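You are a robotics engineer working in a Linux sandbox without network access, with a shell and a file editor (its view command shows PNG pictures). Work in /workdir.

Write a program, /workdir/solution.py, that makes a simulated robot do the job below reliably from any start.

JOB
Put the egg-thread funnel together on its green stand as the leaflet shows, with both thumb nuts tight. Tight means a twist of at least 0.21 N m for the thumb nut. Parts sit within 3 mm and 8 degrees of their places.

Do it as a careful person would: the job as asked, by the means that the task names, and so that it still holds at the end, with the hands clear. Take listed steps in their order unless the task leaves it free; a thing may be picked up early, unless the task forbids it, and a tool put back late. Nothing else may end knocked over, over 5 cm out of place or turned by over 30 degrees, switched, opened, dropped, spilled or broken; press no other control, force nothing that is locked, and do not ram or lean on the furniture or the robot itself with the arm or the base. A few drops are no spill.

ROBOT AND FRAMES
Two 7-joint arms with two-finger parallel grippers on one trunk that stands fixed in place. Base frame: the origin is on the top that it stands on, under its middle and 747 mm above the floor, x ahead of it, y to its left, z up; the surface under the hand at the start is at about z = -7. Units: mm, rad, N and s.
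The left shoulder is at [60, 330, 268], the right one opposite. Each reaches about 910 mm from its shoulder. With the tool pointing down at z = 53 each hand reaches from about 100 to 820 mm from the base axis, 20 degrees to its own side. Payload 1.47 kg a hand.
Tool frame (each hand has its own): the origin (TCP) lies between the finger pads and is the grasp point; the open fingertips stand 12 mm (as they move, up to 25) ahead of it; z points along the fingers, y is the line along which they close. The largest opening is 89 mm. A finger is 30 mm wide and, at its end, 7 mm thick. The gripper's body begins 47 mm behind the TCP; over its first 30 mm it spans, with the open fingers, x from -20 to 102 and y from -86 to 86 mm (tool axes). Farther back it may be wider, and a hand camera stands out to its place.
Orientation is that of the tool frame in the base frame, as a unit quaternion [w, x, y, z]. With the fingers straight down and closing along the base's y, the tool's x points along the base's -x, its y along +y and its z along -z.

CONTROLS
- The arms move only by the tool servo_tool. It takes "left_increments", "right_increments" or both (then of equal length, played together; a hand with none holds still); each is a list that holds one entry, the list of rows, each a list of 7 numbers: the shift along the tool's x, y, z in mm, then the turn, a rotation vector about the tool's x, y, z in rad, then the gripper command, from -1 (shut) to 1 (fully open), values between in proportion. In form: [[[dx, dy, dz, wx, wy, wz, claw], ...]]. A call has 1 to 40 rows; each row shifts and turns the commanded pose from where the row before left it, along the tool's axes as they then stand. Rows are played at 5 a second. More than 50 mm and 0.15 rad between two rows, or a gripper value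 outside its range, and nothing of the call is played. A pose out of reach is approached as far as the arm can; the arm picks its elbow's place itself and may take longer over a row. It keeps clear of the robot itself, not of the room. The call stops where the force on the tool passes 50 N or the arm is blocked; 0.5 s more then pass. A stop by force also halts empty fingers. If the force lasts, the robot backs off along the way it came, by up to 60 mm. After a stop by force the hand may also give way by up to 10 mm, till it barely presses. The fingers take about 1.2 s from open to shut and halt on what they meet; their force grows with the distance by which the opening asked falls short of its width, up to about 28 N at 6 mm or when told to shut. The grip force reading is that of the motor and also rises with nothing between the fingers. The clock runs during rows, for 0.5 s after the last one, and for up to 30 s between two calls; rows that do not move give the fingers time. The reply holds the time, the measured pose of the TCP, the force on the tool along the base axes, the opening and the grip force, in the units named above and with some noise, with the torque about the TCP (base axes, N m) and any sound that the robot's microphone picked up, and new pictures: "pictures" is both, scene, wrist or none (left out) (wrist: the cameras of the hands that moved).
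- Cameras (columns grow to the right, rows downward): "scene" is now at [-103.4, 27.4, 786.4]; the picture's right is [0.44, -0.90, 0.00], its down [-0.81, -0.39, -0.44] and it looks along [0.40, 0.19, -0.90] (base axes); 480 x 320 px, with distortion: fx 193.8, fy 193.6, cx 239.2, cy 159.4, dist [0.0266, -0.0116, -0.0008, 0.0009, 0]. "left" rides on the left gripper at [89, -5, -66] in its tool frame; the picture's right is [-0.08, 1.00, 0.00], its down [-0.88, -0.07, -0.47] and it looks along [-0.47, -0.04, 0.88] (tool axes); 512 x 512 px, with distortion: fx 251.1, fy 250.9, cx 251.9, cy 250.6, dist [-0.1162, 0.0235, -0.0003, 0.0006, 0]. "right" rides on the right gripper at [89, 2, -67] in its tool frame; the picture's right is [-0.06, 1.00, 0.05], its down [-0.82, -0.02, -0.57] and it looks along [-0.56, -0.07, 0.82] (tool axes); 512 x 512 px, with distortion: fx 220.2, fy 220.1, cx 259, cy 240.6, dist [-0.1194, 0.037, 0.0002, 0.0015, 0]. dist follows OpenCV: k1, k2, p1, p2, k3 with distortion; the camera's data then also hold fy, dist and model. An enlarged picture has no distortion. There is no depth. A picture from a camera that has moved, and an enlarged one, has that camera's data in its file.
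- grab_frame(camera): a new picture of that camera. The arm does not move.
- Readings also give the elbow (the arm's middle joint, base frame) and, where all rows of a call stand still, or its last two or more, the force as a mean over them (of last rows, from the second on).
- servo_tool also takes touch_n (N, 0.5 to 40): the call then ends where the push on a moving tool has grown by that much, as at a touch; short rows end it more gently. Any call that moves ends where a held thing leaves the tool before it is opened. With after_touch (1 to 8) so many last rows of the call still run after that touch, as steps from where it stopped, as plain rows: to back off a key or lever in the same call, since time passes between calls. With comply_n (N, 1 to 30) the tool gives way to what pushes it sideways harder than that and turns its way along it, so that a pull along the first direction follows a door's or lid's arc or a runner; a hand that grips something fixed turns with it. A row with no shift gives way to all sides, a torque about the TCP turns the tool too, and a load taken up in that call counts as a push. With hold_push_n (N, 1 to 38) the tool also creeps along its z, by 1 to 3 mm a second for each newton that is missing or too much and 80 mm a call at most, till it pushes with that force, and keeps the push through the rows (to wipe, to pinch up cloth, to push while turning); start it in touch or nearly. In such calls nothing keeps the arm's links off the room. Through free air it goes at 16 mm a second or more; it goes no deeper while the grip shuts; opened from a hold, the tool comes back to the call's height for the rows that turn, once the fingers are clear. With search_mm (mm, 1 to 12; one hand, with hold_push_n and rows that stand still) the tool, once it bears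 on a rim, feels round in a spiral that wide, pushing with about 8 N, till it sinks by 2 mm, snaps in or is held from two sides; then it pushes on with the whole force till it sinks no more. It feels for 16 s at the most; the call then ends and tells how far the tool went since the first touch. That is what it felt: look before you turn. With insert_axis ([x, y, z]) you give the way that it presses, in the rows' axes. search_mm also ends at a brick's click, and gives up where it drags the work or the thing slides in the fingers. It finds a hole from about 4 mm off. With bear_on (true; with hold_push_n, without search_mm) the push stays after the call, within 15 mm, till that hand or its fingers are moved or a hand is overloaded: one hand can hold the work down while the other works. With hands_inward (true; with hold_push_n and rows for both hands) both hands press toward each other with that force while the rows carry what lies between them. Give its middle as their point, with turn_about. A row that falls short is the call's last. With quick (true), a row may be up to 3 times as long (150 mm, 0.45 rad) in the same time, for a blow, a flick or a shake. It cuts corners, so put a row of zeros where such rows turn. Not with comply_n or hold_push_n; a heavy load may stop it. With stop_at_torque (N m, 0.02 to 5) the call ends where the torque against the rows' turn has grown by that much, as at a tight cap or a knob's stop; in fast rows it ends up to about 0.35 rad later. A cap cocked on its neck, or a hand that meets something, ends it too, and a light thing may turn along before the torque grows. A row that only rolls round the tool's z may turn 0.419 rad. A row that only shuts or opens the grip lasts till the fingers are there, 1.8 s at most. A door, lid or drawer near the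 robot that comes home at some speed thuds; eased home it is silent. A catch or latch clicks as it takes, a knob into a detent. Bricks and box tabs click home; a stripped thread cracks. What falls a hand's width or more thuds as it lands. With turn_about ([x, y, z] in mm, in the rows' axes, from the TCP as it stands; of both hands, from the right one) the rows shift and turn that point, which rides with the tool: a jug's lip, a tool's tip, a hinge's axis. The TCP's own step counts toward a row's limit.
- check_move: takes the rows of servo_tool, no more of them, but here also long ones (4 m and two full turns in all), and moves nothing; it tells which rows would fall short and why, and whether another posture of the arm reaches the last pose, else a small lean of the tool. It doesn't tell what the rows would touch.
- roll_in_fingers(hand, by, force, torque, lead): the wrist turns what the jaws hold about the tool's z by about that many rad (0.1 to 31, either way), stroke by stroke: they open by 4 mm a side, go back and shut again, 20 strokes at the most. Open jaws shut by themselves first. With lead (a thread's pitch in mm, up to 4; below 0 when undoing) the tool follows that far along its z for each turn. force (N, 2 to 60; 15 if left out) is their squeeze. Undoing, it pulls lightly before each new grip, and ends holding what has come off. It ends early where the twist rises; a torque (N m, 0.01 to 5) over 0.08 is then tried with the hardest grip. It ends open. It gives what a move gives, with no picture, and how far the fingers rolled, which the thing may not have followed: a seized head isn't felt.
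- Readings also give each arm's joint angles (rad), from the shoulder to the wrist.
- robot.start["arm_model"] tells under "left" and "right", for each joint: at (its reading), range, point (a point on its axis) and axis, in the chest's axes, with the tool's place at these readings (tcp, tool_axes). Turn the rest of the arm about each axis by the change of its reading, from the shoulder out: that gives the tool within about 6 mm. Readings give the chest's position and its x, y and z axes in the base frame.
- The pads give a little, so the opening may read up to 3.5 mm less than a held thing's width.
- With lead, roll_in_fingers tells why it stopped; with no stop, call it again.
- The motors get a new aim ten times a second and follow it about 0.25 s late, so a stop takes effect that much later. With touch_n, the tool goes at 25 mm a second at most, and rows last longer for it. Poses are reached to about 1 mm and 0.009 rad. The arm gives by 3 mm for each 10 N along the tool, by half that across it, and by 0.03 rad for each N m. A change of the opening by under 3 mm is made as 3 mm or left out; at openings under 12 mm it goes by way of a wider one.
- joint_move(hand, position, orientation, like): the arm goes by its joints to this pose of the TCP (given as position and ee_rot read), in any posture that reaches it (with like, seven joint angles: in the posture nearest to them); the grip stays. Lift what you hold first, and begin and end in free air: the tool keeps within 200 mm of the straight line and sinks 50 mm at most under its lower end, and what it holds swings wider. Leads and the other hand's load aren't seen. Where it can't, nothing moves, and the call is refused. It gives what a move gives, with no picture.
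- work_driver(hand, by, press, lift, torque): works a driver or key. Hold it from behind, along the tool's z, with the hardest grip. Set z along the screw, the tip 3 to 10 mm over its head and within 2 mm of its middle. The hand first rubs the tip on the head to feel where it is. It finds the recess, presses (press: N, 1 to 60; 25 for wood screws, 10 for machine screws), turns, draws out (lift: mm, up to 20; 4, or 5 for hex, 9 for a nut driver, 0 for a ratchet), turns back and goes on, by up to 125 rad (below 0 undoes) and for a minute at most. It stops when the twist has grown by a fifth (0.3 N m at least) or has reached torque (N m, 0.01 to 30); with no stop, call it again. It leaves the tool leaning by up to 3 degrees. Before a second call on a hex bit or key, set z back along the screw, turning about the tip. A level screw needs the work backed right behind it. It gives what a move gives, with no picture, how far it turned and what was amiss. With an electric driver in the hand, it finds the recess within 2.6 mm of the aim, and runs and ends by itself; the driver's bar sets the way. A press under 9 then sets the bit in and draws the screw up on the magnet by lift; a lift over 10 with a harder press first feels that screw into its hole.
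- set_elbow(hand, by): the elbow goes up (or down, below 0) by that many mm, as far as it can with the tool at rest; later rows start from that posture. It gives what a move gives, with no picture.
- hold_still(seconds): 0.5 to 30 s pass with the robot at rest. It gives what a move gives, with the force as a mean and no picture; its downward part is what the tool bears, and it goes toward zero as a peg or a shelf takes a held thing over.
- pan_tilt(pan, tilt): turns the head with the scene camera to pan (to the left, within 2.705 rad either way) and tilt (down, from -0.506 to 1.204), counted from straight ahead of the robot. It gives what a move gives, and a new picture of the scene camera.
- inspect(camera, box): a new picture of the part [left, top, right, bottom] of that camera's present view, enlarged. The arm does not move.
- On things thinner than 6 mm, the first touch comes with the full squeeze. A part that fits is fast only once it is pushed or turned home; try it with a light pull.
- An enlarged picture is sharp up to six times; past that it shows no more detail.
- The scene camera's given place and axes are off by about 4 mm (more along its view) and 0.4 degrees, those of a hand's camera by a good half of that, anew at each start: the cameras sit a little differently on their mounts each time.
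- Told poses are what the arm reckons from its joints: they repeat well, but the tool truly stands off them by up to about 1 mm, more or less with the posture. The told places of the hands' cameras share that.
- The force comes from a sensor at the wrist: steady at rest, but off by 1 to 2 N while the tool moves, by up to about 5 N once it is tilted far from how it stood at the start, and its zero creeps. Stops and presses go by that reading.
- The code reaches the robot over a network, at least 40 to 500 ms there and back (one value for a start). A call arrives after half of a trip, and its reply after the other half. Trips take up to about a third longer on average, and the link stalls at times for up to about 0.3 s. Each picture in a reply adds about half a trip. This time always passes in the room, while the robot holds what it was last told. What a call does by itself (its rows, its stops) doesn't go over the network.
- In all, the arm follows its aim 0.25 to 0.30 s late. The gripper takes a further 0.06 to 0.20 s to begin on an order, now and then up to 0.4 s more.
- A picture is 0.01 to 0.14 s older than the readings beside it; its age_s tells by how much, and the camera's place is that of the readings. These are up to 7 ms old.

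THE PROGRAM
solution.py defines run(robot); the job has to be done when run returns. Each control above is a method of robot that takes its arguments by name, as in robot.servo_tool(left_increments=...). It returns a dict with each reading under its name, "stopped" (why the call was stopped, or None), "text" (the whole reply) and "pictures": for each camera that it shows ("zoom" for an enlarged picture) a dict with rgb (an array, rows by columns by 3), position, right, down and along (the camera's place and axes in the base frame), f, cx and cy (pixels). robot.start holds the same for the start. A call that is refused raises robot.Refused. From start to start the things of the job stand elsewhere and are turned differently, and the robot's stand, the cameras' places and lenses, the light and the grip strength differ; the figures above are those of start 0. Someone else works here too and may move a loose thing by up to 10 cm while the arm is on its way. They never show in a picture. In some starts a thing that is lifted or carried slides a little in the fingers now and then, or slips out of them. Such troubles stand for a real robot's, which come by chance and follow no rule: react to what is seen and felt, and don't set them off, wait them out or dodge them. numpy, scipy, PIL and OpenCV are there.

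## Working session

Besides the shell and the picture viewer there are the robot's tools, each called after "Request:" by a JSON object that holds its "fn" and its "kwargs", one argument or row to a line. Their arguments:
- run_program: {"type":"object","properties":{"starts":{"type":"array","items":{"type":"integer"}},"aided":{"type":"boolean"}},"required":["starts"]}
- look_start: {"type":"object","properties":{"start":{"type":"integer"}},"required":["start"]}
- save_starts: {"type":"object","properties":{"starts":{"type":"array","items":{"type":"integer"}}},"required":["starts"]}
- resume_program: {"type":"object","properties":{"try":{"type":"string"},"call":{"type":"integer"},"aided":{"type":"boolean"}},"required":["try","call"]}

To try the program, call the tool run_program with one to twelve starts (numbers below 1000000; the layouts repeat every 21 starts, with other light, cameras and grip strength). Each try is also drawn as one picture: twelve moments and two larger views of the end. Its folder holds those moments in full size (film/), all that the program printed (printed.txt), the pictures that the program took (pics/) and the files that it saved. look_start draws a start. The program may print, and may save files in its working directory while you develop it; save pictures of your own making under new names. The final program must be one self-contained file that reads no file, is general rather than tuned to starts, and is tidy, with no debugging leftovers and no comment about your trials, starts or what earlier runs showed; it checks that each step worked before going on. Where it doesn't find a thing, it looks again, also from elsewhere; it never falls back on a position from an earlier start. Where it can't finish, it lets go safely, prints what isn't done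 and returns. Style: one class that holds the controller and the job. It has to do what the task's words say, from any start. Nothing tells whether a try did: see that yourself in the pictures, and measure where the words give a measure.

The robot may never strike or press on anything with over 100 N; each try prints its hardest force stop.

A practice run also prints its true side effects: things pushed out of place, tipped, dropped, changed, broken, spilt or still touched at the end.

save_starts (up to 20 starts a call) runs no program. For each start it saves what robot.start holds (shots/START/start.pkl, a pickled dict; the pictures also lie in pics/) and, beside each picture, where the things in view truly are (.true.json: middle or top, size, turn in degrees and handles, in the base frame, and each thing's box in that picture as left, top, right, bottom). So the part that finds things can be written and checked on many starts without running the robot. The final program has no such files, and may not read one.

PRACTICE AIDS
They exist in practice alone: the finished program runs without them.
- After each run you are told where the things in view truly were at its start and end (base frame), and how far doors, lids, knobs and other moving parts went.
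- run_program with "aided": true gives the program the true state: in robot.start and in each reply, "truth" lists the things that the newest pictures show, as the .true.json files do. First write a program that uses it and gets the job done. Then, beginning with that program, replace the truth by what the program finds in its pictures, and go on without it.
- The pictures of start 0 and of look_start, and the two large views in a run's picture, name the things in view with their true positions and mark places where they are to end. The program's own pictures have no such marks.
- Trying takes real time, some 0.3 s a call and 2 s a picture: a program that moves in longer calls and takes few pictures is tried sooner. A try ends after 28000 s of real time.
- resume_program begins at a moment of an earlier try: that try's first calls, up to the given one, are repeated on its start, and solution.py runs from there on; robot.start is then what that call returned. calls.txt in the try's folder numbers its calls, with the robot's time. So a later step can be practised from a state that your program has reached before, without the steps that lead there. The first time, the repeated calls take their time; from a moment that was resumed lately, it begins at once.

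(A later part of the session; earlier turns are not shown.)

Request:
{"fn": "run_program", "kwargs": {
  "starts": [7,17,19],
  "aided": true
}}

```text
start 7: the program ran to its end; ended at 969 s after 495 calls; force stops 0; side effects: none; picture: runs/027_start7/film.png
truly, at the start (base frame, mm): drip pan middle [327.0, -79.0, 8.0], turned 84.0 degrees; spout plate middle [99.0, 532.0, 17.0], turned 103.0 degrees; gasket middle [204.0, 549.0, 15.0], turned 96.0 degrees; copper funnel middle [397.0, 562.0, 25.0], turned -82.0 degrees; brass spout middle [176.0, -83.0, 0.0], turned -68.0 degrees; brass spout middle [173.0, -141.0, 0.0], turned 159.0 degrees; brass spout middle [490.0, -112.0, 0.0], turned -167.0 degrees; brass spout middle [153.0, 214.0, 0.0], turned 7.0 degrees; yolk sieve middle [425.0, 149.0, 13.0], turned -98.0 degrees; funnel lid middle [405.0, -116.0, 11.0], turned -93.0 degrees; thumb nut middle [558.0, -46.0, 5.0], turned 52.0 degrees; thumb nut middle [93.0, -132.0, 5.0], turned 168.0 degrees; leaflet middle [600.0, 268.0, 127.0], turned -83.0 degrees; spout rack middle [249.0, -42.0, 13.0], turned -91.0 degrees; funnel stand middle [256.0, 231.0, 54.0], turned -86.0 degrees; plate rest middle [158.0, 540.0, 4.0], turned -82.0 degrees
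truly, at the end (base frame, mm): drip pan middle [256.0, 231.0, 22.0], turned -86.0 degrees; spout plate middle [256.0, 232.0, 94.0], turned 94.0 degrees; gasket middle [256.0, 232.0, 100.0], turned -86.0 degrees; copper funnel middle [256.0, 232.0, 132.0], turned 94.0 degrees; yolk sieve middle [425.0, 149.0, 13.0], turned -98.0 degrees; funnel lid middle [405.0, -116.0, 11.0], turned -93.0 degrees; thumb nut middle [263.0, 126.0, 115.0], turned 69.0 degrees; thumb nut middle [431.0, -317.0, 5.0], turned 165.0 degrees; plate rest middle [159.0, 540.0, 4.0], turned -82.0 degrees
Trying again: the spout plate has slid in the fingers.
Trying again: the spout isn't in the fingers.
Trying again: the thumb nut didn't get tight.
Trying again: the left hand fell short.
Trying again: the left hand fell short.
Trying again: the left hand fell short.
Trying again: the left hand fell short.
Trying again: the left hand fell short.
Trying again: the left hand fell short.
Trying again: the left hand fell short.
Trying again: the left hand fell short.
Trying again: the left hand fell short.
Trying again: the left hand fell short.
Not done: thumb nut, thumb nut, sieve, lid
calls 495 clock 969.0

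start 17: the program ran to its end; ended at 1628 s after 584 calls; force stops 0; side effects: none; picture: runs/027_start17/film.png
truly, at the start (base frame, mm): drip pan middle [364.0, -8.0, 7.0], turned -80.0 degrees; copper funnel middle [319.0, 537.0, 24.0], turned -114.0 degrees; brass spout middle [219.0, -176.0, 0.0], turned -91.0 degrees; brass spout middle [411.0, -123.0, 0.0], turned 100.0 degrees; brass spout middle [139.0, -4.0, 0.0], turned -33.0 degrees; brass spout middle [94.0, 249.0, 0.0], turned 128.0 degrees; brass spout middle [101.0, 163.0, 0.0], turned 151.0 degrees; yolk sieve middle [461.0, 133.0, 12.0], turned -50.0 degrees; funnel lid middle [421.0, 314.0, 10.0], turned -94.0 degrees; thumb nut middle [115.0, 92.0, 4.0], turned 73.0 degrees; thumb nut middle [522.0, -83.0, 4.0], turned 150.0 degrees; leaflet middle [625.0, 284.0, 127.0], turned -82.0 degrees; funnel stand middle [280.0, 258.0, 53.0], turned -92.0 degrees; spout rack middle [256.0, -18.0, 12.0], turned -81.0 degrees
truly, at the end (base frame, mm): drip pan middle [279.0, 258.0, 21.0], turned -92.0 degrees; spout plate middle [280.0, 258.0, 93.0], turned 88.0 degrees; gasket middle [279.0, 258.0, 99.0], turned -92.0 degrees; copper funnel middle [280.0, 258.0, 131.0], turned 89.0 degrees; yolk sieve middle [280.0, 258.0, 154.0], turned -92.0 degrees; funnel lid middle [281.0, 258.0, 181.0], turned -92.0 degrees; thumb nut middle [277.0, 152.0, 114.0], turned 70.0 degrees; thumb nut middle [282.0, 364.0, 114.0], turned 62.0 degrees; plate rest middle [111.0, 533.0, 3.0], turned -111.0 degrees
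Trying again: the spout has slid in the fingers.
Trying again: the spout isn't where it was.
Trying again: the thumb nut didn't get tight.
Trying again: the lid isn't where it was.
The funnel is together.
calls 584 clock 1627.7

start 19: the program ran to its end; ended at 1087 s after 522 calls; force stops 0; side effects: none; picture: runs/027_start19/film.png
truly, at the start (base frame, mm): drip pan middle [421.0, 47.0, 6.0], turned 88.0 degrees; spout plate middle [143.0, 510.0, 15.0], turned 119.0 degrees; gasket middle [216.0, 550.0, 13.0], turned -61.0 degrees; copper funnel middle [488.0, 510.0, 23.0], turned 0.0 degrees; brass spout middle [95.0, 33.0, -2.0], turned -54.0 degrees; brass spout middle [238.0, -201.0, -2.0], turned 4.0 degrees; brass spout middle [177.0, -4.0, -2.0], turned 22.0 degrees; brass spout middle [77.0, -186.0, -2.0], turned -164.0 degrees; brass spout middle [151.0, -152.0, -2.0], turned -6.0 degrees; yolk sieve middle [313.0, -59.0, 11.0], turned -88.0 degrees; funnel lid middle [404.0, 267.0, 9.0], turned -85.0 degrees; thumb nut middle [488.0, 15.0, 3.0], turned -92.0 degrees; thumb nut middle [136.0, 85.0, 3.0], turned 66.0 degrees; leaflet middle [634.0, 127.0, 125.0], turned -92.0 degrees; plate rest middle [184.0, 524.0, 2.0], turned -55.0 degrees; spout rack middle [233.0, -58.0, 11.0], turned -90.0 degrees
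truly, at the end (base frame, mm): drip pan middle [268.0, 207.0, 20.0], turned -90.0 degrees; spout plate middle [268.0, 208.0, 92.0], turned -90.0 degrees; gasket middle [268.0, 207.0, 98.0], turned 90.0 degrees; copper funnel middle [267.0, 208.0, 130.0], turned -90.0 degrees; yolk sieve middle [267.0, 207.0, 153.0], turned -90.0 degrees; funnel lid middle [267.0, 206.0, 180.0], turned -91.0 degrees; thumb nut middle [268.0, 313.0, 113.0], turned 22.0 degrees; thumb nut middle [268.0, 101.0, 113.0], turned -13.0 degrees; plate rest middle [184.0, 524.0, 2.0], turned -55.0 degrees
Trying again: the right arm refuses its way.
Trying again: the left arm took another posture.
The funnel is together.
calls 522 clock 1087.0
```

```bash
cd /workdir && ls runs | tail -4 && ls runs/027_start7 && grep -n "do_step thumb nut" runs/027_start7/log.txt | head -2; sed -n '/do_step gasket/,$p' runs/027_start7/log.txt | cut -c1-220 | head -75
```

```text
026_start9
027_start17
027_start19
027_start7
calls.txt
dbg.pkl
film
film.png
log.txt
pics
printed.txt
solution.py
139:376 do_step thumb nut t 633
143:387 do_step thumb nut t 652
312 do_step gasket t 540
312 pick gasket [204.6 549.8  14.7] left p8 c3.2 w72 t 540
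317   fit sight gasket sup 0.80 moved [ 0.2 -0.4  0.1] [ 0.  0. -0.] err [ 0.8  0.4 -0.2] tilt 0.0/0
319   fit sight gasket sup 0.82 moved [-0.2 -0.3  0.4] [ 0.  0. -0.] err [0.6 0.1 0.2] tilt 0.0/0
322   hold w 46.8 f 4.2
324   hold w 46.8 f 4.0
324 do_step gasket t 560
324   hold w 46.8 f 4.0
324 seat gasket p8 ^8 t 560
335   fit sight_host stand sup 0.54 moved [-1.2 -0.   0.3] [-0.   0.  -0.4] err [ 0.5  1.4 -0.3] tilt 0.0/0
335   hold w 46.8 f 4.2
336   fit sight_load gasket sup 0.83 moved [-0.3  0.5 -0.2] [-0.  -0.1 -0.2] err [-0.3  0.2  0.3] tilt 0.1/0
338   lower left 8.7 False [-0.9, 0.0, -0.4] [-0.01, -0.12, -0.01]
340   lower left 7.4 False [-0.9, -0.1, -0.3] [0.01, -0.14, -0.02]
342   lower left 6.7 False [-0.5, 0.2, -0.4] [-0.05, -0.06, 0.0]
344   lower left 5.8 False [-0.7, 0.2, -0.4] [-0.04, -0.1, -0.01]
346   lower left 5.0 False [-0.8, 0.2, -0.5] [-0.03, -0.1, -0.02]
346 let_go w 47.2 f 4.2 z 115.3 t 594
349   fit sight_host stand sup 0.79 moved [ 0.1 -0.8  0.1] [ 0.  -0.   0.2] err [ 0.7  0.7 -0.3] tilt 0.0/0
350   fit check_seat gasket sup 0.81 moved [0.6 0.3 0.2] [ 0.1 -0.   0.1] err [ 0.3  0.  -0.1] tilt 0.1/0
350 do_step funnel t 597
350 pick funnel [397.4 562.3  25. ] left p0 c0.8 w61 t 597
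353   fit sight funnel sup 0.85 moved [-0.8 -0.2 -0. ] [ 0. -0. -0.] err [-0.4  0.1 -0. ] tilt 0.0/0
355   fit sight funnel sup 0.79 moved [-0.2  0.2  0.1] [ 0. -0.  0.] err [-0.6  0.3  0. ] tilt 0.0/0
360 do_step funnel t 613
360 seat funnel p0 ^0 t 613
369   fit sight_host stand sup 0.67 moved [ 0.1 -0.6  0.1] [-0. -0. -0.] err [ 0.7  0.  -0.1] tilt 0.0/0
370   fit sight_load funnel sup 0.74 moved [0.2 0.  0.2] [-0.1 -0.1 -0. ] err [ 0.6 -0.1  0.7] tilt 0.1/0
372   lower left 2.0 False [-0.4, -0.2, -2.4] [0.04, -0.04, 0.01]
372 let_go w 44.8 f 27.4 z 107.5 t 630
375   fit sight_host stand sup 0.85 moved [ 0.3  0.4 -0. ] [-0. -0.  0.] err [ 1.   0.4 -0.2] tilt 0.0/0
376   fit check_seat funnel sup 0.76 moved [-0.3 -0.3  0.5] [-0.1  0.1  0.1] err [0.8 0.1 0.3] tilt 0.1/0
376 do_step thumb nut t 633
376 pick thumb nut [558.2 -45.2   4.8] left p-0 c2.7 w46 t 633
380   fit sight thumb nut sup 0.56 moved [ 0.1 -1.1  0.2] [ 0.  0. -0.] err [ 0.3 -0.3  0. ] tilt 0.0/0
382   fit sight thumb nut sup 0.58 moved [-0.4 -0.1  0.3] [ 0.  0. -0.] err [-0.1 -0.4  0.4] tilt 0.0/0
387 do_step thumb nut t 652
387 seat thumb nut p-0 ^0 t 652
394   fit sight_host stand sup 0.78 moved [-0.2  0.4  0.1] [ 0.  -0.   0.2] err [ 0.8  0.8 -0. ] tilt 0.0/0
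395   fit sight_load thumb nut sup 0.69 moved [ 0.8 -0.5  0.4] [ 1.7  0.6 -0. ] err [ 1.1 -1.3  1.3] tilt 1.8/0
397   lower left 11.0 False [-0.9, -5.2, -2.5] [-0.03, -0.13, 0.02]
398   roll ['fingers rolled: 19.024', 'strokes: 7'] [263.4 127.3 149.9] [ 1.7 -0.9 -0.9  2.7 -0.7  1.1 -3.1] w 44.8
399   roll ['fingers rolled: 15.708', 'strokes: 6'] [263.1 127.6 148.1] [ 1.7 -0.9 -0.9  2.7 -0.7  1.1 -3.1] w 44.0
400   STOP roll_in_fingers the grip shut on nothing
400   roll ['fingers rolled: 2.321', 'strokes: 2'] [263.7 128.1 149.4] [ 1.4 -0.7 -0.6  2.8 -0.4  1.  -2. ] w 0.0
400 let_go w 0.0 f 23.4 z 119.5 t 820
402   ERROR the thumb nut didn't get tight
402 do_step thumb nut t 824
402 pick thumb nut [  93.9 -130.7    4.8] left p0 c2.9 w46 t 824
406   fit sight thumb nut sup 0.55 moved [ 0.2 -1.5  0.2] [ 0.  0. -0.] err [ 1.1 -0.1  0. ] tilt 0.0/0
408   fit sight thumb nut sup 0.59 moved [ 0.3 -0.2  0.4] [ 0.  0. -0.] err [ 1.3 -0.4  0.5] tilt 0.0/0
413 do_step thumb nut t 842
413 seat thumb nut p0 ^9 t 842
421   fit sight_host stand sup 0.74 moved [-0.7  1.   0.2] [-0.  -0.  -0.4] err [0.1 0.8 0.1] tilt 0.0/0
422   fit sight_load thumb nut sup 0.69 moved [1.1 0.1 0.8] [0.6 1.  0. ] err [ 1.5 -0.7  1.9] tilt 1.2/0
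423   ERROR the left hand fell short
423 do_step thumb nut t 854
424   ERROR the left hand fell short
424 do_step thumb nut t 855
424 seat thumb nut p1 ^9 t 855
431   fit sight_host stand sup 0.77 moved [-0.2 -0.   0.1] [-0. -0.  0.] err [-0.1  0.7  0.3] tilt 0.0/0
432   fit sight_load thumb nut sup 0.70 moved [-0.8 -1.   0.1] [0.5 1.8 0. ] err [ 1.7 -0.7  2. ] tilt 1.9/0
433   ERROR the left hand fell short
433 do_step thumb nut t 864
434   ERROR the left hand fell short
434 do_step thumb nut t 865
434 seat thumb nut p3 ^9 t 865
443   fit sight_host stand sup 0.82 moved [ 0.3 -0.3  0. ] [ 0.  -0.  -0.1] err [0.2 0.4 0.3] tilt 0.0/0
444   fit sight_load thumb nut sup 0.70 moved [ 0.2 -0.3  0.2] [ 0.3 -1.5  0.1] err [-1.1  0.7  1.2] tilt 1.4/0
445   ERROR the left hand fell short
445 do_step thumb nut t 880
446   ERROR the left hand fell short
446 do_step thumb nut t 881
446 seat thumb nut p5 ^9 t 881
453   fit sight_host stand sup 0.84 moved [-0.1  0.3  0.1] [ 0. -0.  0.] err [0.1 0.7 0.4] tilt 0.0/0
```

View /workdir/runs/027_start19/film.png

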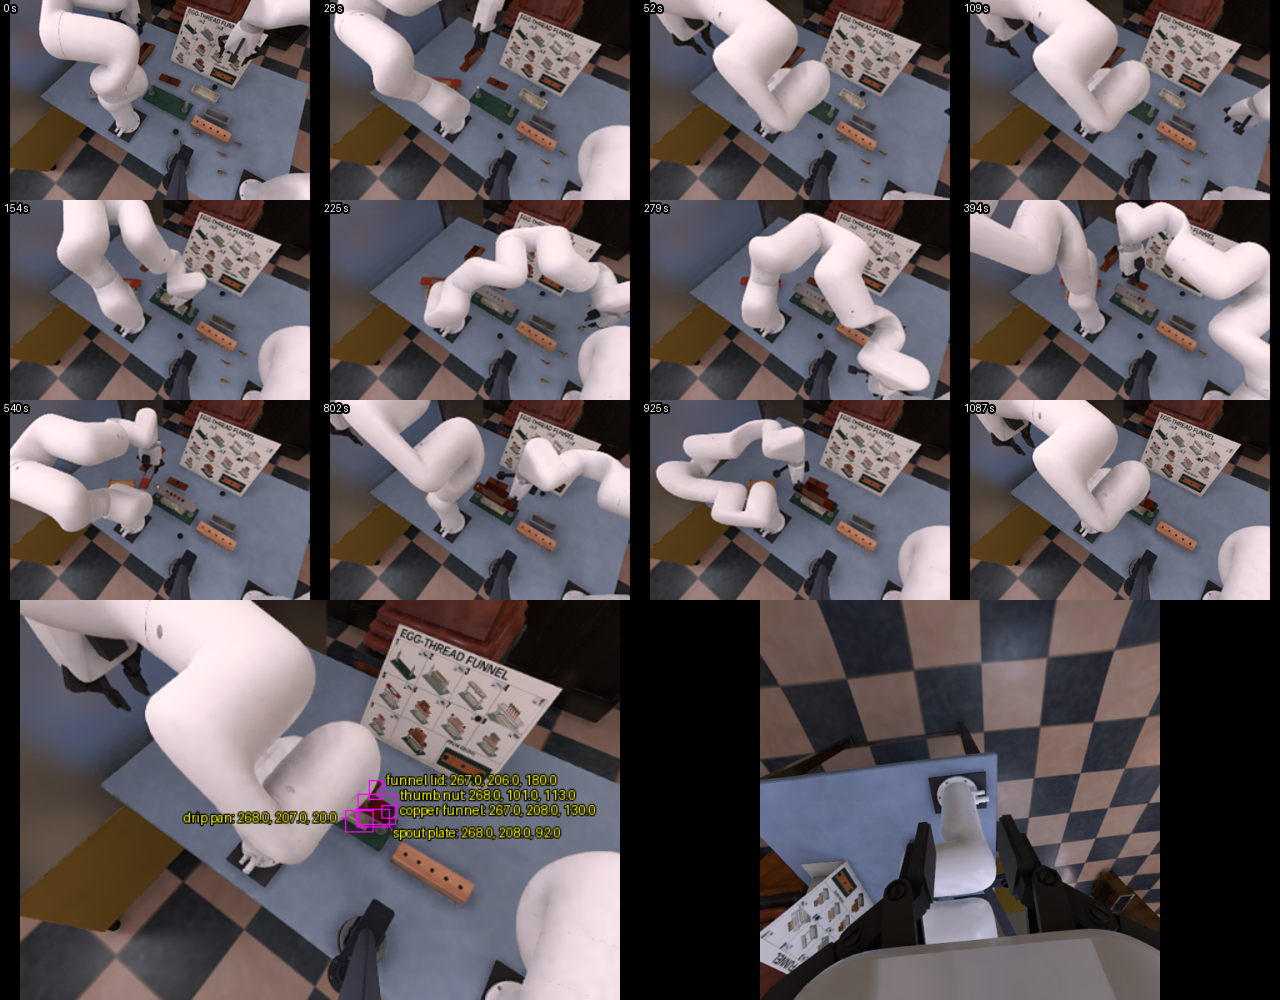

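```bash
cd /workdir && for s in 17 19; do echo == $s; sed -n '/do_step thumb/,$p' runs/027_start$s/log.txt | grep -v "do_step\|fit sight \|sight_host" | cut -c1-170 | head -60; done; grep -h -A3 "^39[89]\|^400\|^423" runs/027_start7/calls.txt | cut -c1-400 | head -12
```

```text
== 17
374 pick thumb nut [116.2  91.3   3.9] left p0 c2.6 w46 t 695
382 pick thumb nut [522.  -83.4   3.8] left p0 c2.7 w46 t 713
387 pick thumb nut [115.5  91.4   4. ] right p0 c2.2 w46 t 722
403 seat thumb nut p0 ^0 t 755
413   fit sight_load thumb nut sup 0.71 moved [-1.9  0.7 -1.5] [-1.6  1.1  0.1] err [-0.1  1.9 -1.7] tilt 1.9/0
415   lower left 8.4 False [2.3, 2.9, -2.3] [0.06, -0.03, 0.01]
416   roll ['fingers rolled: 18.151', 'strokes: 7'] [276.2 151.5 142.8] [ 1.1  0.3  0.1  2.  -0.1  0.9  2.9] w 44.5
417   roll ['fingers rolled: 15.533', 'strokes: 6'] [275.7 152.1 137.5] [ 1.   0.3  0.1  2.  -0.1  0.9  2.8] w 43.9
417 let_go w 43.9 f 0.0 z 106.7 t 900
419   ERROR the thumb nut didn't get tight
419 pick thumb nut [523.1 -83.5   4.2] left p-0 c4.1 w46 t 903
429 pick thumb nut [275.6 153.2 113.9] left p0 c1.1 w46 t 927
438   roll ['fingers rolled: -16.581', 'strokes: 6'] [277.6 152.2 145.1] [-0.2 -0.8  0.8  2.8  0.7  1.1  3. ] w 43.9
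439   roll ['fingers rolled: -15.708', 'strokes: 6'] [277.5 151.9 148.9] [-0.2 -0.8  0.9  2.8  0.7  1.1  3. ] w 43.9
440   STOP roll_in_fingers it has come off its thread and is still held
440   roll ['fingers rolled: -3.142', 'strokes: 2'] [276.6 152.4 154.4] [-0.2 -0.9  0.9  2.7  0.7  1.2  2.9] w 29.2
443 seat thumb nut p0 ^0 t 1105
453   fit sight_load thumb nut sup 0.66 moved [ 1.  -1.   0.4] [1.4 1.4 0. ] err [ 1.4 -2.1  1.5] tilt 2.2/1
455   lower left 11.7 False [0.1, -0.4, 0.7] [0.04, 0.01, -0.01]
456   roll ['fingers rolled: 19.199', 'strokes: 7'] [277.2 152.8 147.4] [ 1.6 -0.9 -0.9  2.8 -0.7  1.1 -3.1] w 43.9
457   roll ['fingers rolled: 15.708', 'strokes: 6'] [277.2 152.6 145.5] [ 1.6 -0.9 -0.9  2.8 -0.7  1.1 -3.1] w 43.9
458   STOP roll_in_fingers the twist at the wrist rose to the torque asked for
458   roll ['fingers rolled: 2.321', 'strokes: 3'] [277.7 152.6 145.1] [ 1.3 -0.7 -0.7  2.8 -0.5  1.  -2.2] w 43.9
458 let_go w 43.9 f 0.0 z 115.7 t 1276
462   fit check_seat thumb nut sup 0.59 moved [-3.   0.6  4.1] [-0.1 -0.9 -0. ] err [-1.3  0.8  4.1] tilt 0.9/0
468   fit check_seat thumb nut sup 0.50 moved [-1.8  0.5  1.2] [-0.5 -0.4 -0. ] err [-0.1  0.6  1.3] tilt 0.7/0
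468 pick thumb nut [523.1 -83.3   4.5] left p-0 c3.0 w46 t 1287
475 pick thumb nut [523.4 -83.1   4.7] left p-0 c3.0 w46 t 1301
479 pick thumb nut [523.1 -82.5   4.8] left p-0 c3.0 w46 t 1308
486 pick thumb nut [521.4 -82.3   4.9] left p-0 c2.9 w46 t 1323
499 seat thumb nut p-0 ^0 t 1349
509   fit sight_load thumb nut sup 0.64 moved [ 0.5 -0.1  0.6] [-0.4  1.3  0. ] err [ 2.8 -0.1  1.5] tilt 1.5/1
511   lower left 11.0 False [0.2, -0.3, 0.7] [0.1, 0.08, -0.01]
512   roll ['fingers rolled: 19.373', 'strokes: 7'] [282.  365.3 146.2] [ 0.8 -1.4 -0.9  2.9 -0.9  1.5 -3.1] w 44.5
513   roll ['fingers rolled: 15.708', 'strokes: 6'] [282.5 365.5 144.1] [ 0.9 -1.4 -0.9  2.9 -0.9  1.5 -3.1] w 44.5
514   STOP roll_in_fingers the twist at the wrist rose to the torque asked for
514   roll ['fingers rolled: 2.217', 'strokes: 3'] [283.  365.1 143.6] [ 0.5 -1.1 -0.7  2.9 -0.6  1.2 -1.9] w 43.9
514 let_go w 43.9 f 0.0 z 115.1 t 1521
518   fit check_seat thumb nut sup 0.58 moved [-2.1 -1.   3.3] [ 0.4 -0.3 -0. ] err [-0.5 -0.7  3.3] tilt 0.5/0
518 pick sieve [462.8 132.4  11.8] left p-0 c1.0 w66 t 1524
528 seat sieve p0 ^0 t 1541
537   fit sight_load sieve sup 0.69 moved [-0.3 -0.   0.3] [-0.   0.   0.1] err [ 0.1 -1.   0.7] tilt 0.0/0
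539   lower left 2.6 False [0.0, -0.4, 0.7] [0.06, 0.08, 0.0]
539 let_go w 50.0 f 25.7 z 143.3 t 1558
543   fit check_seat sieve sup 0.73 moved [-0.1  0.   0.2] [ 0.  -0.  -0.2] err [ 0.9 -0.3  0.4] tilt 0.1/0
543 pick lid [423.  314.2   9.7] left p-0 c0.6 w36 t 1561
549   ERROR the lid isn't where it was
550 find_again lid t 1573
556   adopt [('2.52', [394.0, 239.0, 8.0], True), ('2.37', [394.0, 239.0, 10.0], False), ('1.85', [393.0, 239.0, 20.0], False), ('1.40', [390.0, 239.0, 36.0], False)] ['e
556 pick lid [393.8 238.9   9.9] left p-0 c0.8 w36 t 1584
567 seat lid p-0 ^0 t 1603
576   fit sight_load lid sup 0.75 moved [ 0.3 -0.4  0.6] [0.1 0.3 0. ] err [ 1.  -0.9  0.2] tilt 0.4/0
578   lower left 1.7 False [0.3, -0.4, 0.5] [0.1, 0.07, -0.01]
578 let_go w 20.0 f 26.5 z 171.6 t 1619
582   fit check_seat lid sup 0.62 moved [-0.2  0.4 -0.3] [0.5 0.1 0.1] err [ 0.2 -0.7 -0. ] tilt 0.5/0
582 leave left t 1622
584 leave right t 1628
== 19
379 pick thumb nut [486.7  16.    3. ] left p-0 c1.9 w46 t 582
383 pick thumb nut [134.8  84.9   3. ] right p0 c1.5 w46 t 589
401 seat thumb nut p-0 ^0 t 622
410   fit sight_load thumb nut sup 0.68 moved [0.8 0.4 1.3] [-1.2  1.5 -0. ] err [0.6 0.8 2.5] tilt 1.9/0
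412   lower left 10.9 False [0.8, 1.0, -1.0] [0.18, -0.19, 0.01]
413   roll ['fingers rolled: 17.977', 'strokes: 7'] [267.  100.5 144.5] [ 0.8  0.1  0.3  2.2 -0.1  0.9  2.7] w 43.9
414   roll ['fingers rolled: 15.708', 'strokes: 6'] [267.2 100.2 142.3] [ 0.8  0.1  0.3  2.2 -0.1  0.8  2.7] w 43.9
415   STOP roll_in_fingers the twist at the wrist rose to the torque asked for
415   roll ['fingers rolled: 4.049', 'strokes: 4'] [267.1 101.6 141.1] [ 0.6  0.1  0.6  2.2 -0.1  0.8 -0.4] w 43.9
415 let_go w 43.9 f 0.0 z 114.1 t 796
419   fit check_seat thumb nut sup 0.56 moved [0.2 1.4 2.3] [ 0.4 -0.1  0. ] err [-0.9  2.2  3.2] tilt 0.5/0
419 pick thumb nut [488.   15.6   3.1] left p-0 c2.9 w46 t 798
428 pick thumb nut [487.8  15.8   3.1] left p0 c2.9 w46 t 818
432 pick thumb nut [487.9  15.2   3.2] left p-0 c2.9 w46 t 824
436 pick thumb nut [487.7  15.6   3.2] left p-0 c2.9 w46 t 829
440 pick thumb nut [487.7  14.9   3.3] left p-0 c2.9 w46 t 834
450 seat thumb nut p-0 ^0 t 846
460   fit sight_load thumb nut sup 0.69 moved [-0.   0.1  0.6] [1.1 1.2 0. ] err [ 0.4 -0.1  1.3] tilt 1.6/0
462   lower left 10.4 False [3.1, -1.2, -1.3] [-0.02, 0.08, 0.0]
463   roll ['fingers rolled: 18.85', 'strokes: 7'] [268.2 313.2 144.8] [ 1.  -1.5 -0.9  2.9 -0.9  1.6 -3.1] w 44.5
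464   roll ['fingers rolled: 15.533', 'strokes: 6'] [267.8 313.6 142.5] [ 0.9 -1.3 -0.8  3.  -0.8  1.4 -3.1] w 44.5
465   STOP roll_in_fingers the twist at the wrist rose to the torque asked for
465   roll ['fingers rolled: 3.7', 'strokes: 4'] [268.1 313.1 141.1] [ 0.1 -1.  -0.1  3.  -0.1  1.1 -0.3] w 43.9
465 let_go w 43.9 f 0.1 z 113.4 t 1024
469   fit check_seat thumb nut sup 0.60 moved [ 1.9 -0.9  1.9] [-0.2  0.5 -0. ] err [ 0.8 -0.8  2.6] tilt 0.5/0
469 pick sieve [311.3 -58.4  11. ] left p0 c1.5 w66 t 1026
479 seat sieve p-0 ^0 t 1039
488   fit sight_load sieve sup 0.71 moved [ 0.   0.1 -0. ] [-0.1  0.2  0. ] err [0.2 1.2 0.6] tilt 0.1/0
490   lower left 1.4 False [0.3, 0.3, 1.0] [-0.1, 0.15, -0.04]
490 let_go w 50.0 f 27.0 z 142.0 t 1053
494   fit check_seat sieve sup 0.79 moved [-0.6 -0.8 -0.5] [-0.1 -0.1  0.3] err [ 0.4  0.4 -0.1] tilt 0.2/0
494 pick lid [403.4 267.9   9. ] left p-0 c0.6 w36 t 1055
505 seat lid p-0 ^0 t 1069
514   fit sight_load lid sup 0.70 moved [-0.7  0.1  0.1] [0.1 0.4 0.5] err [-1.1  0.4  0.5] tilt 0.6/0
516   lower left 1.4 False [0.4, 0.1, 0.6] [0.0, 0.05, -0.02]
516 let_go w 20.1 f 28.0 z 170.9 t 1080
520   fit check_seat lid sup 0.72 moved [-0.1 -0.6 -0.5] [ 0.1 -0.1 -0.2] err [-1.1  0.8 -0.3] tilt 0.2/0
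520 leave left t 1083
522 leave right t 1087
398 728.8 s roll_in_fingers
399 791.4 s roll_in_fingers
400 820.3 s roll_in_fingers
401 822.1 s servo_tool
402 823.7 s servo_tool
403 826.6 s servo_tool
--
423 853.7 s servo_tool
424 854.9 s servo_tool
425 856.5 s joint_move
426 857.6 s servo_tool
```

```bash
cd /workdir && export OMP_NUM_THREADS=1 OPENBLAS_NUM_THREADS=1 && cat dev/showfit.py; grep -n "def crop\|def sheet\|def draw" -A4 dev/lib.py | head -30; ls runs/027_start19/pics | head -5;  grep -B6 "ERROR" runs/027_start19/log.txt | cut -c1-150
```

```text
exec(open('/workdir/dev/replay.py').read())
# usage: showfit.py run:n[:who] ...
ims=[]
for a in sys.argv[1:]:
    run,n,*who=a.split(':')
    for F in load_run(run)['fits']:
        if F['n']==int(n) and (not who or F['who']==who[0]):
            k,vs,sc=get_fit(run,F)
            for v in vs:
                im=overlay(v,k,F['after'],sc); cv2.putText(im,'%s %s %s %.2f'%(run[:3]+run[9:],n,F['who'],F['support']),(4,16),0,0.5,(255,255,255),1); ims.append(im)
sheet(ims,min(len(ims),3 if len(ims)<7 else 4),sc=1 if len(ims)<7 else 0.75)
4:def draw(im,view,P,col,sc=1,r=1):
5-    for u in pixels(view,P):
6-        if np.abs(u).max()<2000: cv2.circle(im,tuple(np.round(((u+.5)*sc-.5)*16).astype(int).tolist()),int(r*16),col,-1,cv2.LINE_AA,4)
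7-def bgr(view): return np.clip(np.exp(view.tone)-15,0,255).astype(np.uint8)[:,:,::-1].copy()
8:def sheet(ims,cols,path='/tmp/a.png',sc=1):
9-    h=max(i.shape[0] for i in ims); w=max(i.shape[1] for i in ims); rows=-(-len(ims)//cols)
10-    M=np.zeros((rows*h,cols*w,3),np.uint8)
11-    for k,i in enumerate(ims): M[k//cols*h:k//cols*h+i.shape[0],k%cols*w:k%cols*w+i.shape[1]]=i
12-    cv2.imwrite(path,cv2.resize(M,None,fx=sc,fy=sc,interpolation=cv2.INTER_AREA))
--
27:def crop(v,c,rad,shapes=(),size=400,gain=1.2,pts=()):
28-    c=np.array(c,float); u=pixels(v,c[None])[0]; k=rad*v.focal[0]/norm(v.eye[:3,3]-c); sc=size/(2*k)
29-    M=np.array([[sc,0,size/2-u[0]*sc],[0,sc,size/2-u[1]*sc]]); im=cv2.warpAffine(np.clip(bgr(v)*gain,0,255).astype(np.uint8),M,(size,size),flags=cv2.INTER_CUBIC)
30-    for P,col in [(placed(T,skin(sh,8)),(0,255,255)) for sh,T in shapes]+list(pts):
31-        for p in pixels(v,P):
000_left.json
000_left.png
000_right.json
000_right.png
000_scene.json
188   fit check_seat spout sup 0.77 moved [-0.9 -0.7 -5.9] [ 1.  -1.3  0. ] err [-0.6 -0.6 -5.4] tilt 1.7/0
188 do_step spout t 298
188 pick spout [ 237.4 -200.6   -1.5] right p64 c9.2 w32 t 298
194   REFUSED joint_move it found no way there; nothing moved
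196   REFUSED joint_move it found no way there; nothing moved
198   REFUSED joint_move it found no way there; nothing moved
198   ERROR the right arm refuses its way
--
249   lower left -0.4 True [0.6, -1.3, -0.5] [0.16, 0.09, -0.03]
249 let_go w 15.3 f 27.7 z 78.8 t 404
252   fit sight_host spout plate sup 0.78 moved [-0.5  1.   0.1] [ 0.   0.  -0.1] err [-0.8 -0.3  0.4] tilt 0.0/0
253   fit check_seat spout sup 0.74 moved [ 0.2 -1.7 -2.1] [ 1.8 -0.3  0. ] err [-1.7 -2.  -1.2] tilt 1.9/0
253 do_step spout t 407
253 pick spout [ 237.4 -200.6   -1.5] left p-10 c6.7 w32 t 407
260   ERROR the left arm took another posture
```

```bash
cd /workdir && export OMP_NUM_THREADS=1 OPENBLAS_NUM_THREADS=1 && python dev/showfit.py 027_start17:413:sight_load 027_start17:509:sight_load 027_start17:462:check_seat 027_start7:382 027_start19:410:sight_load 027_start19:188:check_seat
```

```text
(no output)
```

View /tmp/a.png

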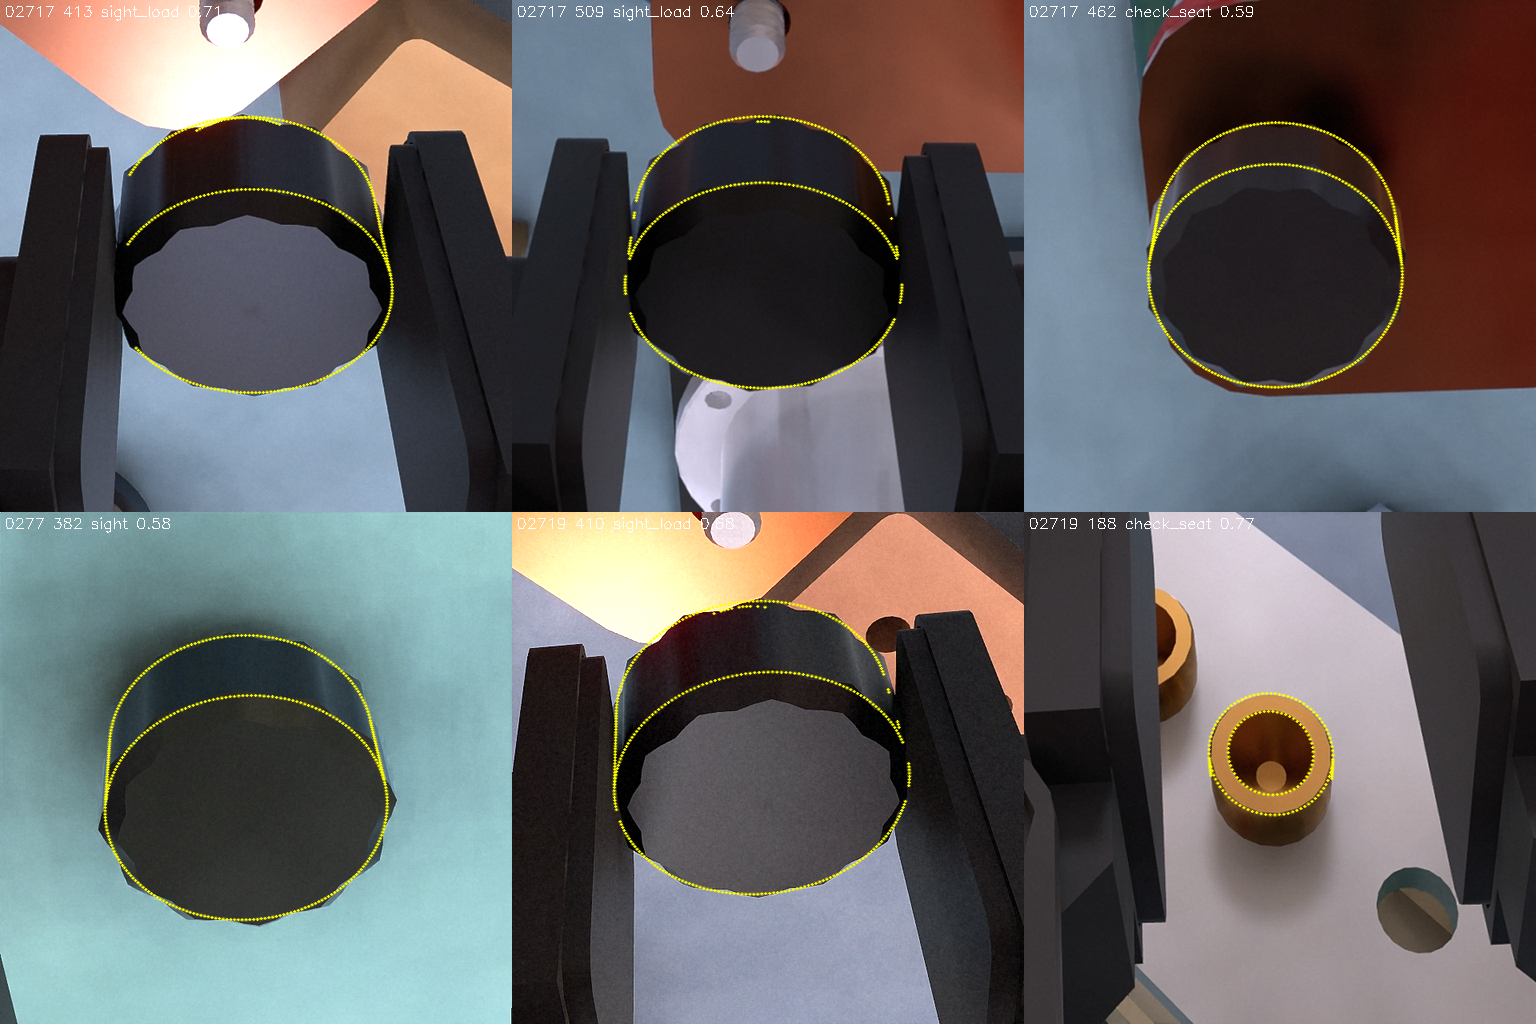

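```bash
cd /workdir && grep -B3 "ERROR.*slid" runs/02[57]_*/log.txt | grep "seat\|sight_load" | cut -c6-150; echo; grep -h "sight_load spout s" runs/027_*/log.txt | cut -c1-130; sed -n '/^253 pick/,/^27[0-9] /p' runs/027_start19/log.txt | head -8 | cut -c1-150;  grep -B8 -A8 "isn't in the fingers" runs/027_start7/log.txt | cut -c1-260
```

```text
025_start0/log.txt-63 seat drip pan p17 ^0 t 132
025_start0/log.txt-71   fit sight_load drip pan sup 0.85 moved [ 0.4  0.1 -3.8] [ 0.4  0.1 -0.4] err [ 0.8 -0.5  1. ] tilt 0.6/0
025_start0/log.txt-196 seat spout p-23 ^9 t 333
025_start0/log.txt-207   fit sight_load spout sup 0.78 moved [-2.6 -0.2 -2.5] [0.9 1.8 0.2] err [-1.3 -1.   2.3] tilt 2.0/3
025_start0/log.txt-258 seat spout p-15 ^6 t 431
025_start0/log.txt-269   fit sight_load spout sup 0.75 moved [-1.1  0.9 -1.6] [ 2.  -2.8  2.2] err [-1.7  0.8  1.9] tilt 3.5/4
027_start17/log.txt-215 seat spout p-70 ^10 t 435
027_start17/log.txt-227   fit sight_load spout sup 0.71 moved [-0.9  3.6  1.1] [-0.6  1.  -0.3] err [-1.7  3.6 -0.5] tilt 1.2/1
027_start7/log.txt-90 seat spout plate p0 ^0 t 175
027_start7/log.txt-100   fit sight_load spout plate sup 0.74 moved [ 0.   0.1 -5.5] [0.  0.1 0. ] err [0.7 0.  0.8] tilt 0.0/0

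136   fit sight_load spout sup 0.66 moved [ 0.1 -0.9 -0.6] [-0.1 -0.4  0. ] err [ 0.7 -0.4 -0.9] tilt 0.5/1
166   fit sight_load spout sup 0.77 moved [-1.2  0.6 -0.6] [-0.9 -0.7  0.1] err [-0.3  0.9 -2. ] tilt 1.0/1
227   fit sight_load spout sup 0.71 moved [-0.9  3.6  1.1] [-0.6  1.  -0.3] err [-1.7  3.6 -0.5] tilt 1.2/1
236   fit sight_load spout sup 0.77 moved [-0.6  0.1 -0.8] [-0.3  0.4 -0.1] err [-2.4  2.8 -0.7] tilt 0.5/0
267   fit sight_load spout sup 0.88 moved [-0.5 -0.5 -0.3] [-0.  -0.5  0.1] err [ 0.2 -0.9 -0.7] tilt 0.5/1
309   fit sight_load spout sup 0.79 moved [ 0.1 -0.4  0.2] [-0.4 -0.9  0.1] err [-0.  -0.7  0. ] tilt 1.1/1
152   fit sight_load spout sup 0.81 moved [-0.6 -0.   0.4] [ 0. -0.  0.] err [-0.6  0.3  0.9] tilt 0.2/1
182   fit sight_load spout sup 0.84 moved [-0.9 -0.2 -2.7] [ 0.4 -0.7 -0. ] err [-1.4 -0.3 -4.4] tilt 0.8/1
247   fit sight_load spout sup 0.86 moved [-0.1 -0.3 -0. ] [ 0.6 -0.4 -0.1] err [-0.5 -1.2  0.1] tilt 0.8/1
288   fit sight_load spout sup 0.84 moved [ 0.  -0.8 -1.1] [0.3 0.8 0.4] err [-0.1 -1.1 -0.3] tilt 0.9/1
322   fit sight_load spout sup 0.79 moved [0.5 0.5 0. ] [ 1.4 -1.2  0. ] err [0.8 0.3 0.5] tilt 1.8/1
136   fit sight_load spout sup 0.86 moved [ 0.4 -0.2 -0.8] [0.4 0.2 0.1] err [ 0.   0.5 -0.5] tilt 0.5/1
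166   fit sight_load spout sup 0.83 moved [ 0.  -0.4 -0.2] [ 0.7 -0.2  0.2] err [-0.2 -0.9 -1.5] tilt 0.8/0
201   fit sight_load spout sup 0.86 moved [-0.7  0.  -0.3] [1.1 0.3 0.6] err [-0.2 -0.8 -0.3] tilt 1.0/1
258   fit sight_load spout sup 0.84 moved [ 0.6  0.4 -0.4] [ 0.1 -0.5 -0. ] err [-0.1  0.3  0. ] tilt 0.5/1
306   fit sight_load spout sup 0.82 moved [ 0.4  0.3 -1.1] [-0.2  0.7  0.1] err [ 0.8  0.7 -1.2] tilt 0.8/4
253 pick spout [ 237.4 -200.6   -1.5] left p-10 c6.7 w32 t 407
260   ERROR the left arm took another posture
260 do_step spout t 426
260 pick spout [ 439.5 -349.9   -1.6] right p64 c5.6 w32 t 426
268   fit sight spout sup 0.68 moved [ 0.8  0.1 -0.1] [ 0.  -0.  -0.5] err [1.3 0.2 0.3] tilt 79.5/79
270   fit sight spout sup 0.69 moved [-0.2  0.1 -0.1] [ 0. -0. -0.] err [1.1 0.3 0.2] tilt 79.5/79
203   lower left 3.3 False [-0.9, -0.3, -0.2] [0.02, -0.03, 0.0]
203 let_go w 15.2 f 27.7 z 82.5 t 344
206   fit sight_host spout plate sup 0.80 moved [0.4 0.1 0.1] [ 0.   0.  -0.2] err [0.7 0.5 0.1] tilt 0.0/0
207   fit check_seat spout sup 0.80 moved [-1.5 -1.3 -2.2] [ 1.5 -1.4 -0. ] err [-0.8 -0.9 -1.6] tilt 2.0/0
207 do_step spout t 347
207 pick spout [73.2 16.4  0.3] left p48 c13.4 w32 t 347
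212   fit sight spout sup 0.72 moved [ 0.4 -0.6 -0.1] [-0. -0. -0.] err [0.7 0.8 0.2] tilt 79.4/79
214   fit sight spout sup 0.76 moved [ 0.2 -0.  -0. ] [-0. -0.  0.] err [0.9 0.7 0.1] tilt 79.4/79
218   ERROR the spout isn't in the fingers
218 do_step spout t 371
219 find_again spout t 373
233   adopt [('1.82', [77.0, 14.0, 0.0], True), ('1.59', [77.0, 15.0, 3.0], False), ('1.32', [76.0, 18.0, 12.0], False), ('1.24', [60.0, 15.0, 1.0], False)] ['err [0.  0.9 0.2] tilt 79.4/79']
233 pick spout [176.6 -82.4   0.3] left p10 c4.5 w32 t 394
241   fit sight spout sup 0.67 moved [ 0.1 -1.  -0.1] [-0.   0.   0.2] err [ 0.7 -0.3  0.2] tilt 79.4/79
243   fit sight spout sup 0.66 moved [-0.2  0.3 -0.1] [ 0.  -0.  -0.5] err [ 0.5 -0.1  0.1] tilt 79.4/79
248 do_step spout t 425
248 seat spout p-70 ^14 t 425
```

```bash
cd /workdir && export OMP_NUM_THREADS=1 OPENBLAS_NUM_THREADS=1 && python dev/showfit.py 027_start17:227:sight_load 027_start17:166:sight_load 027_start17:267:sight_load 027_start19:182:sight_load 027_start7:166:sight_load 027_start7:258:sight_load
```

```text
(no output)
```

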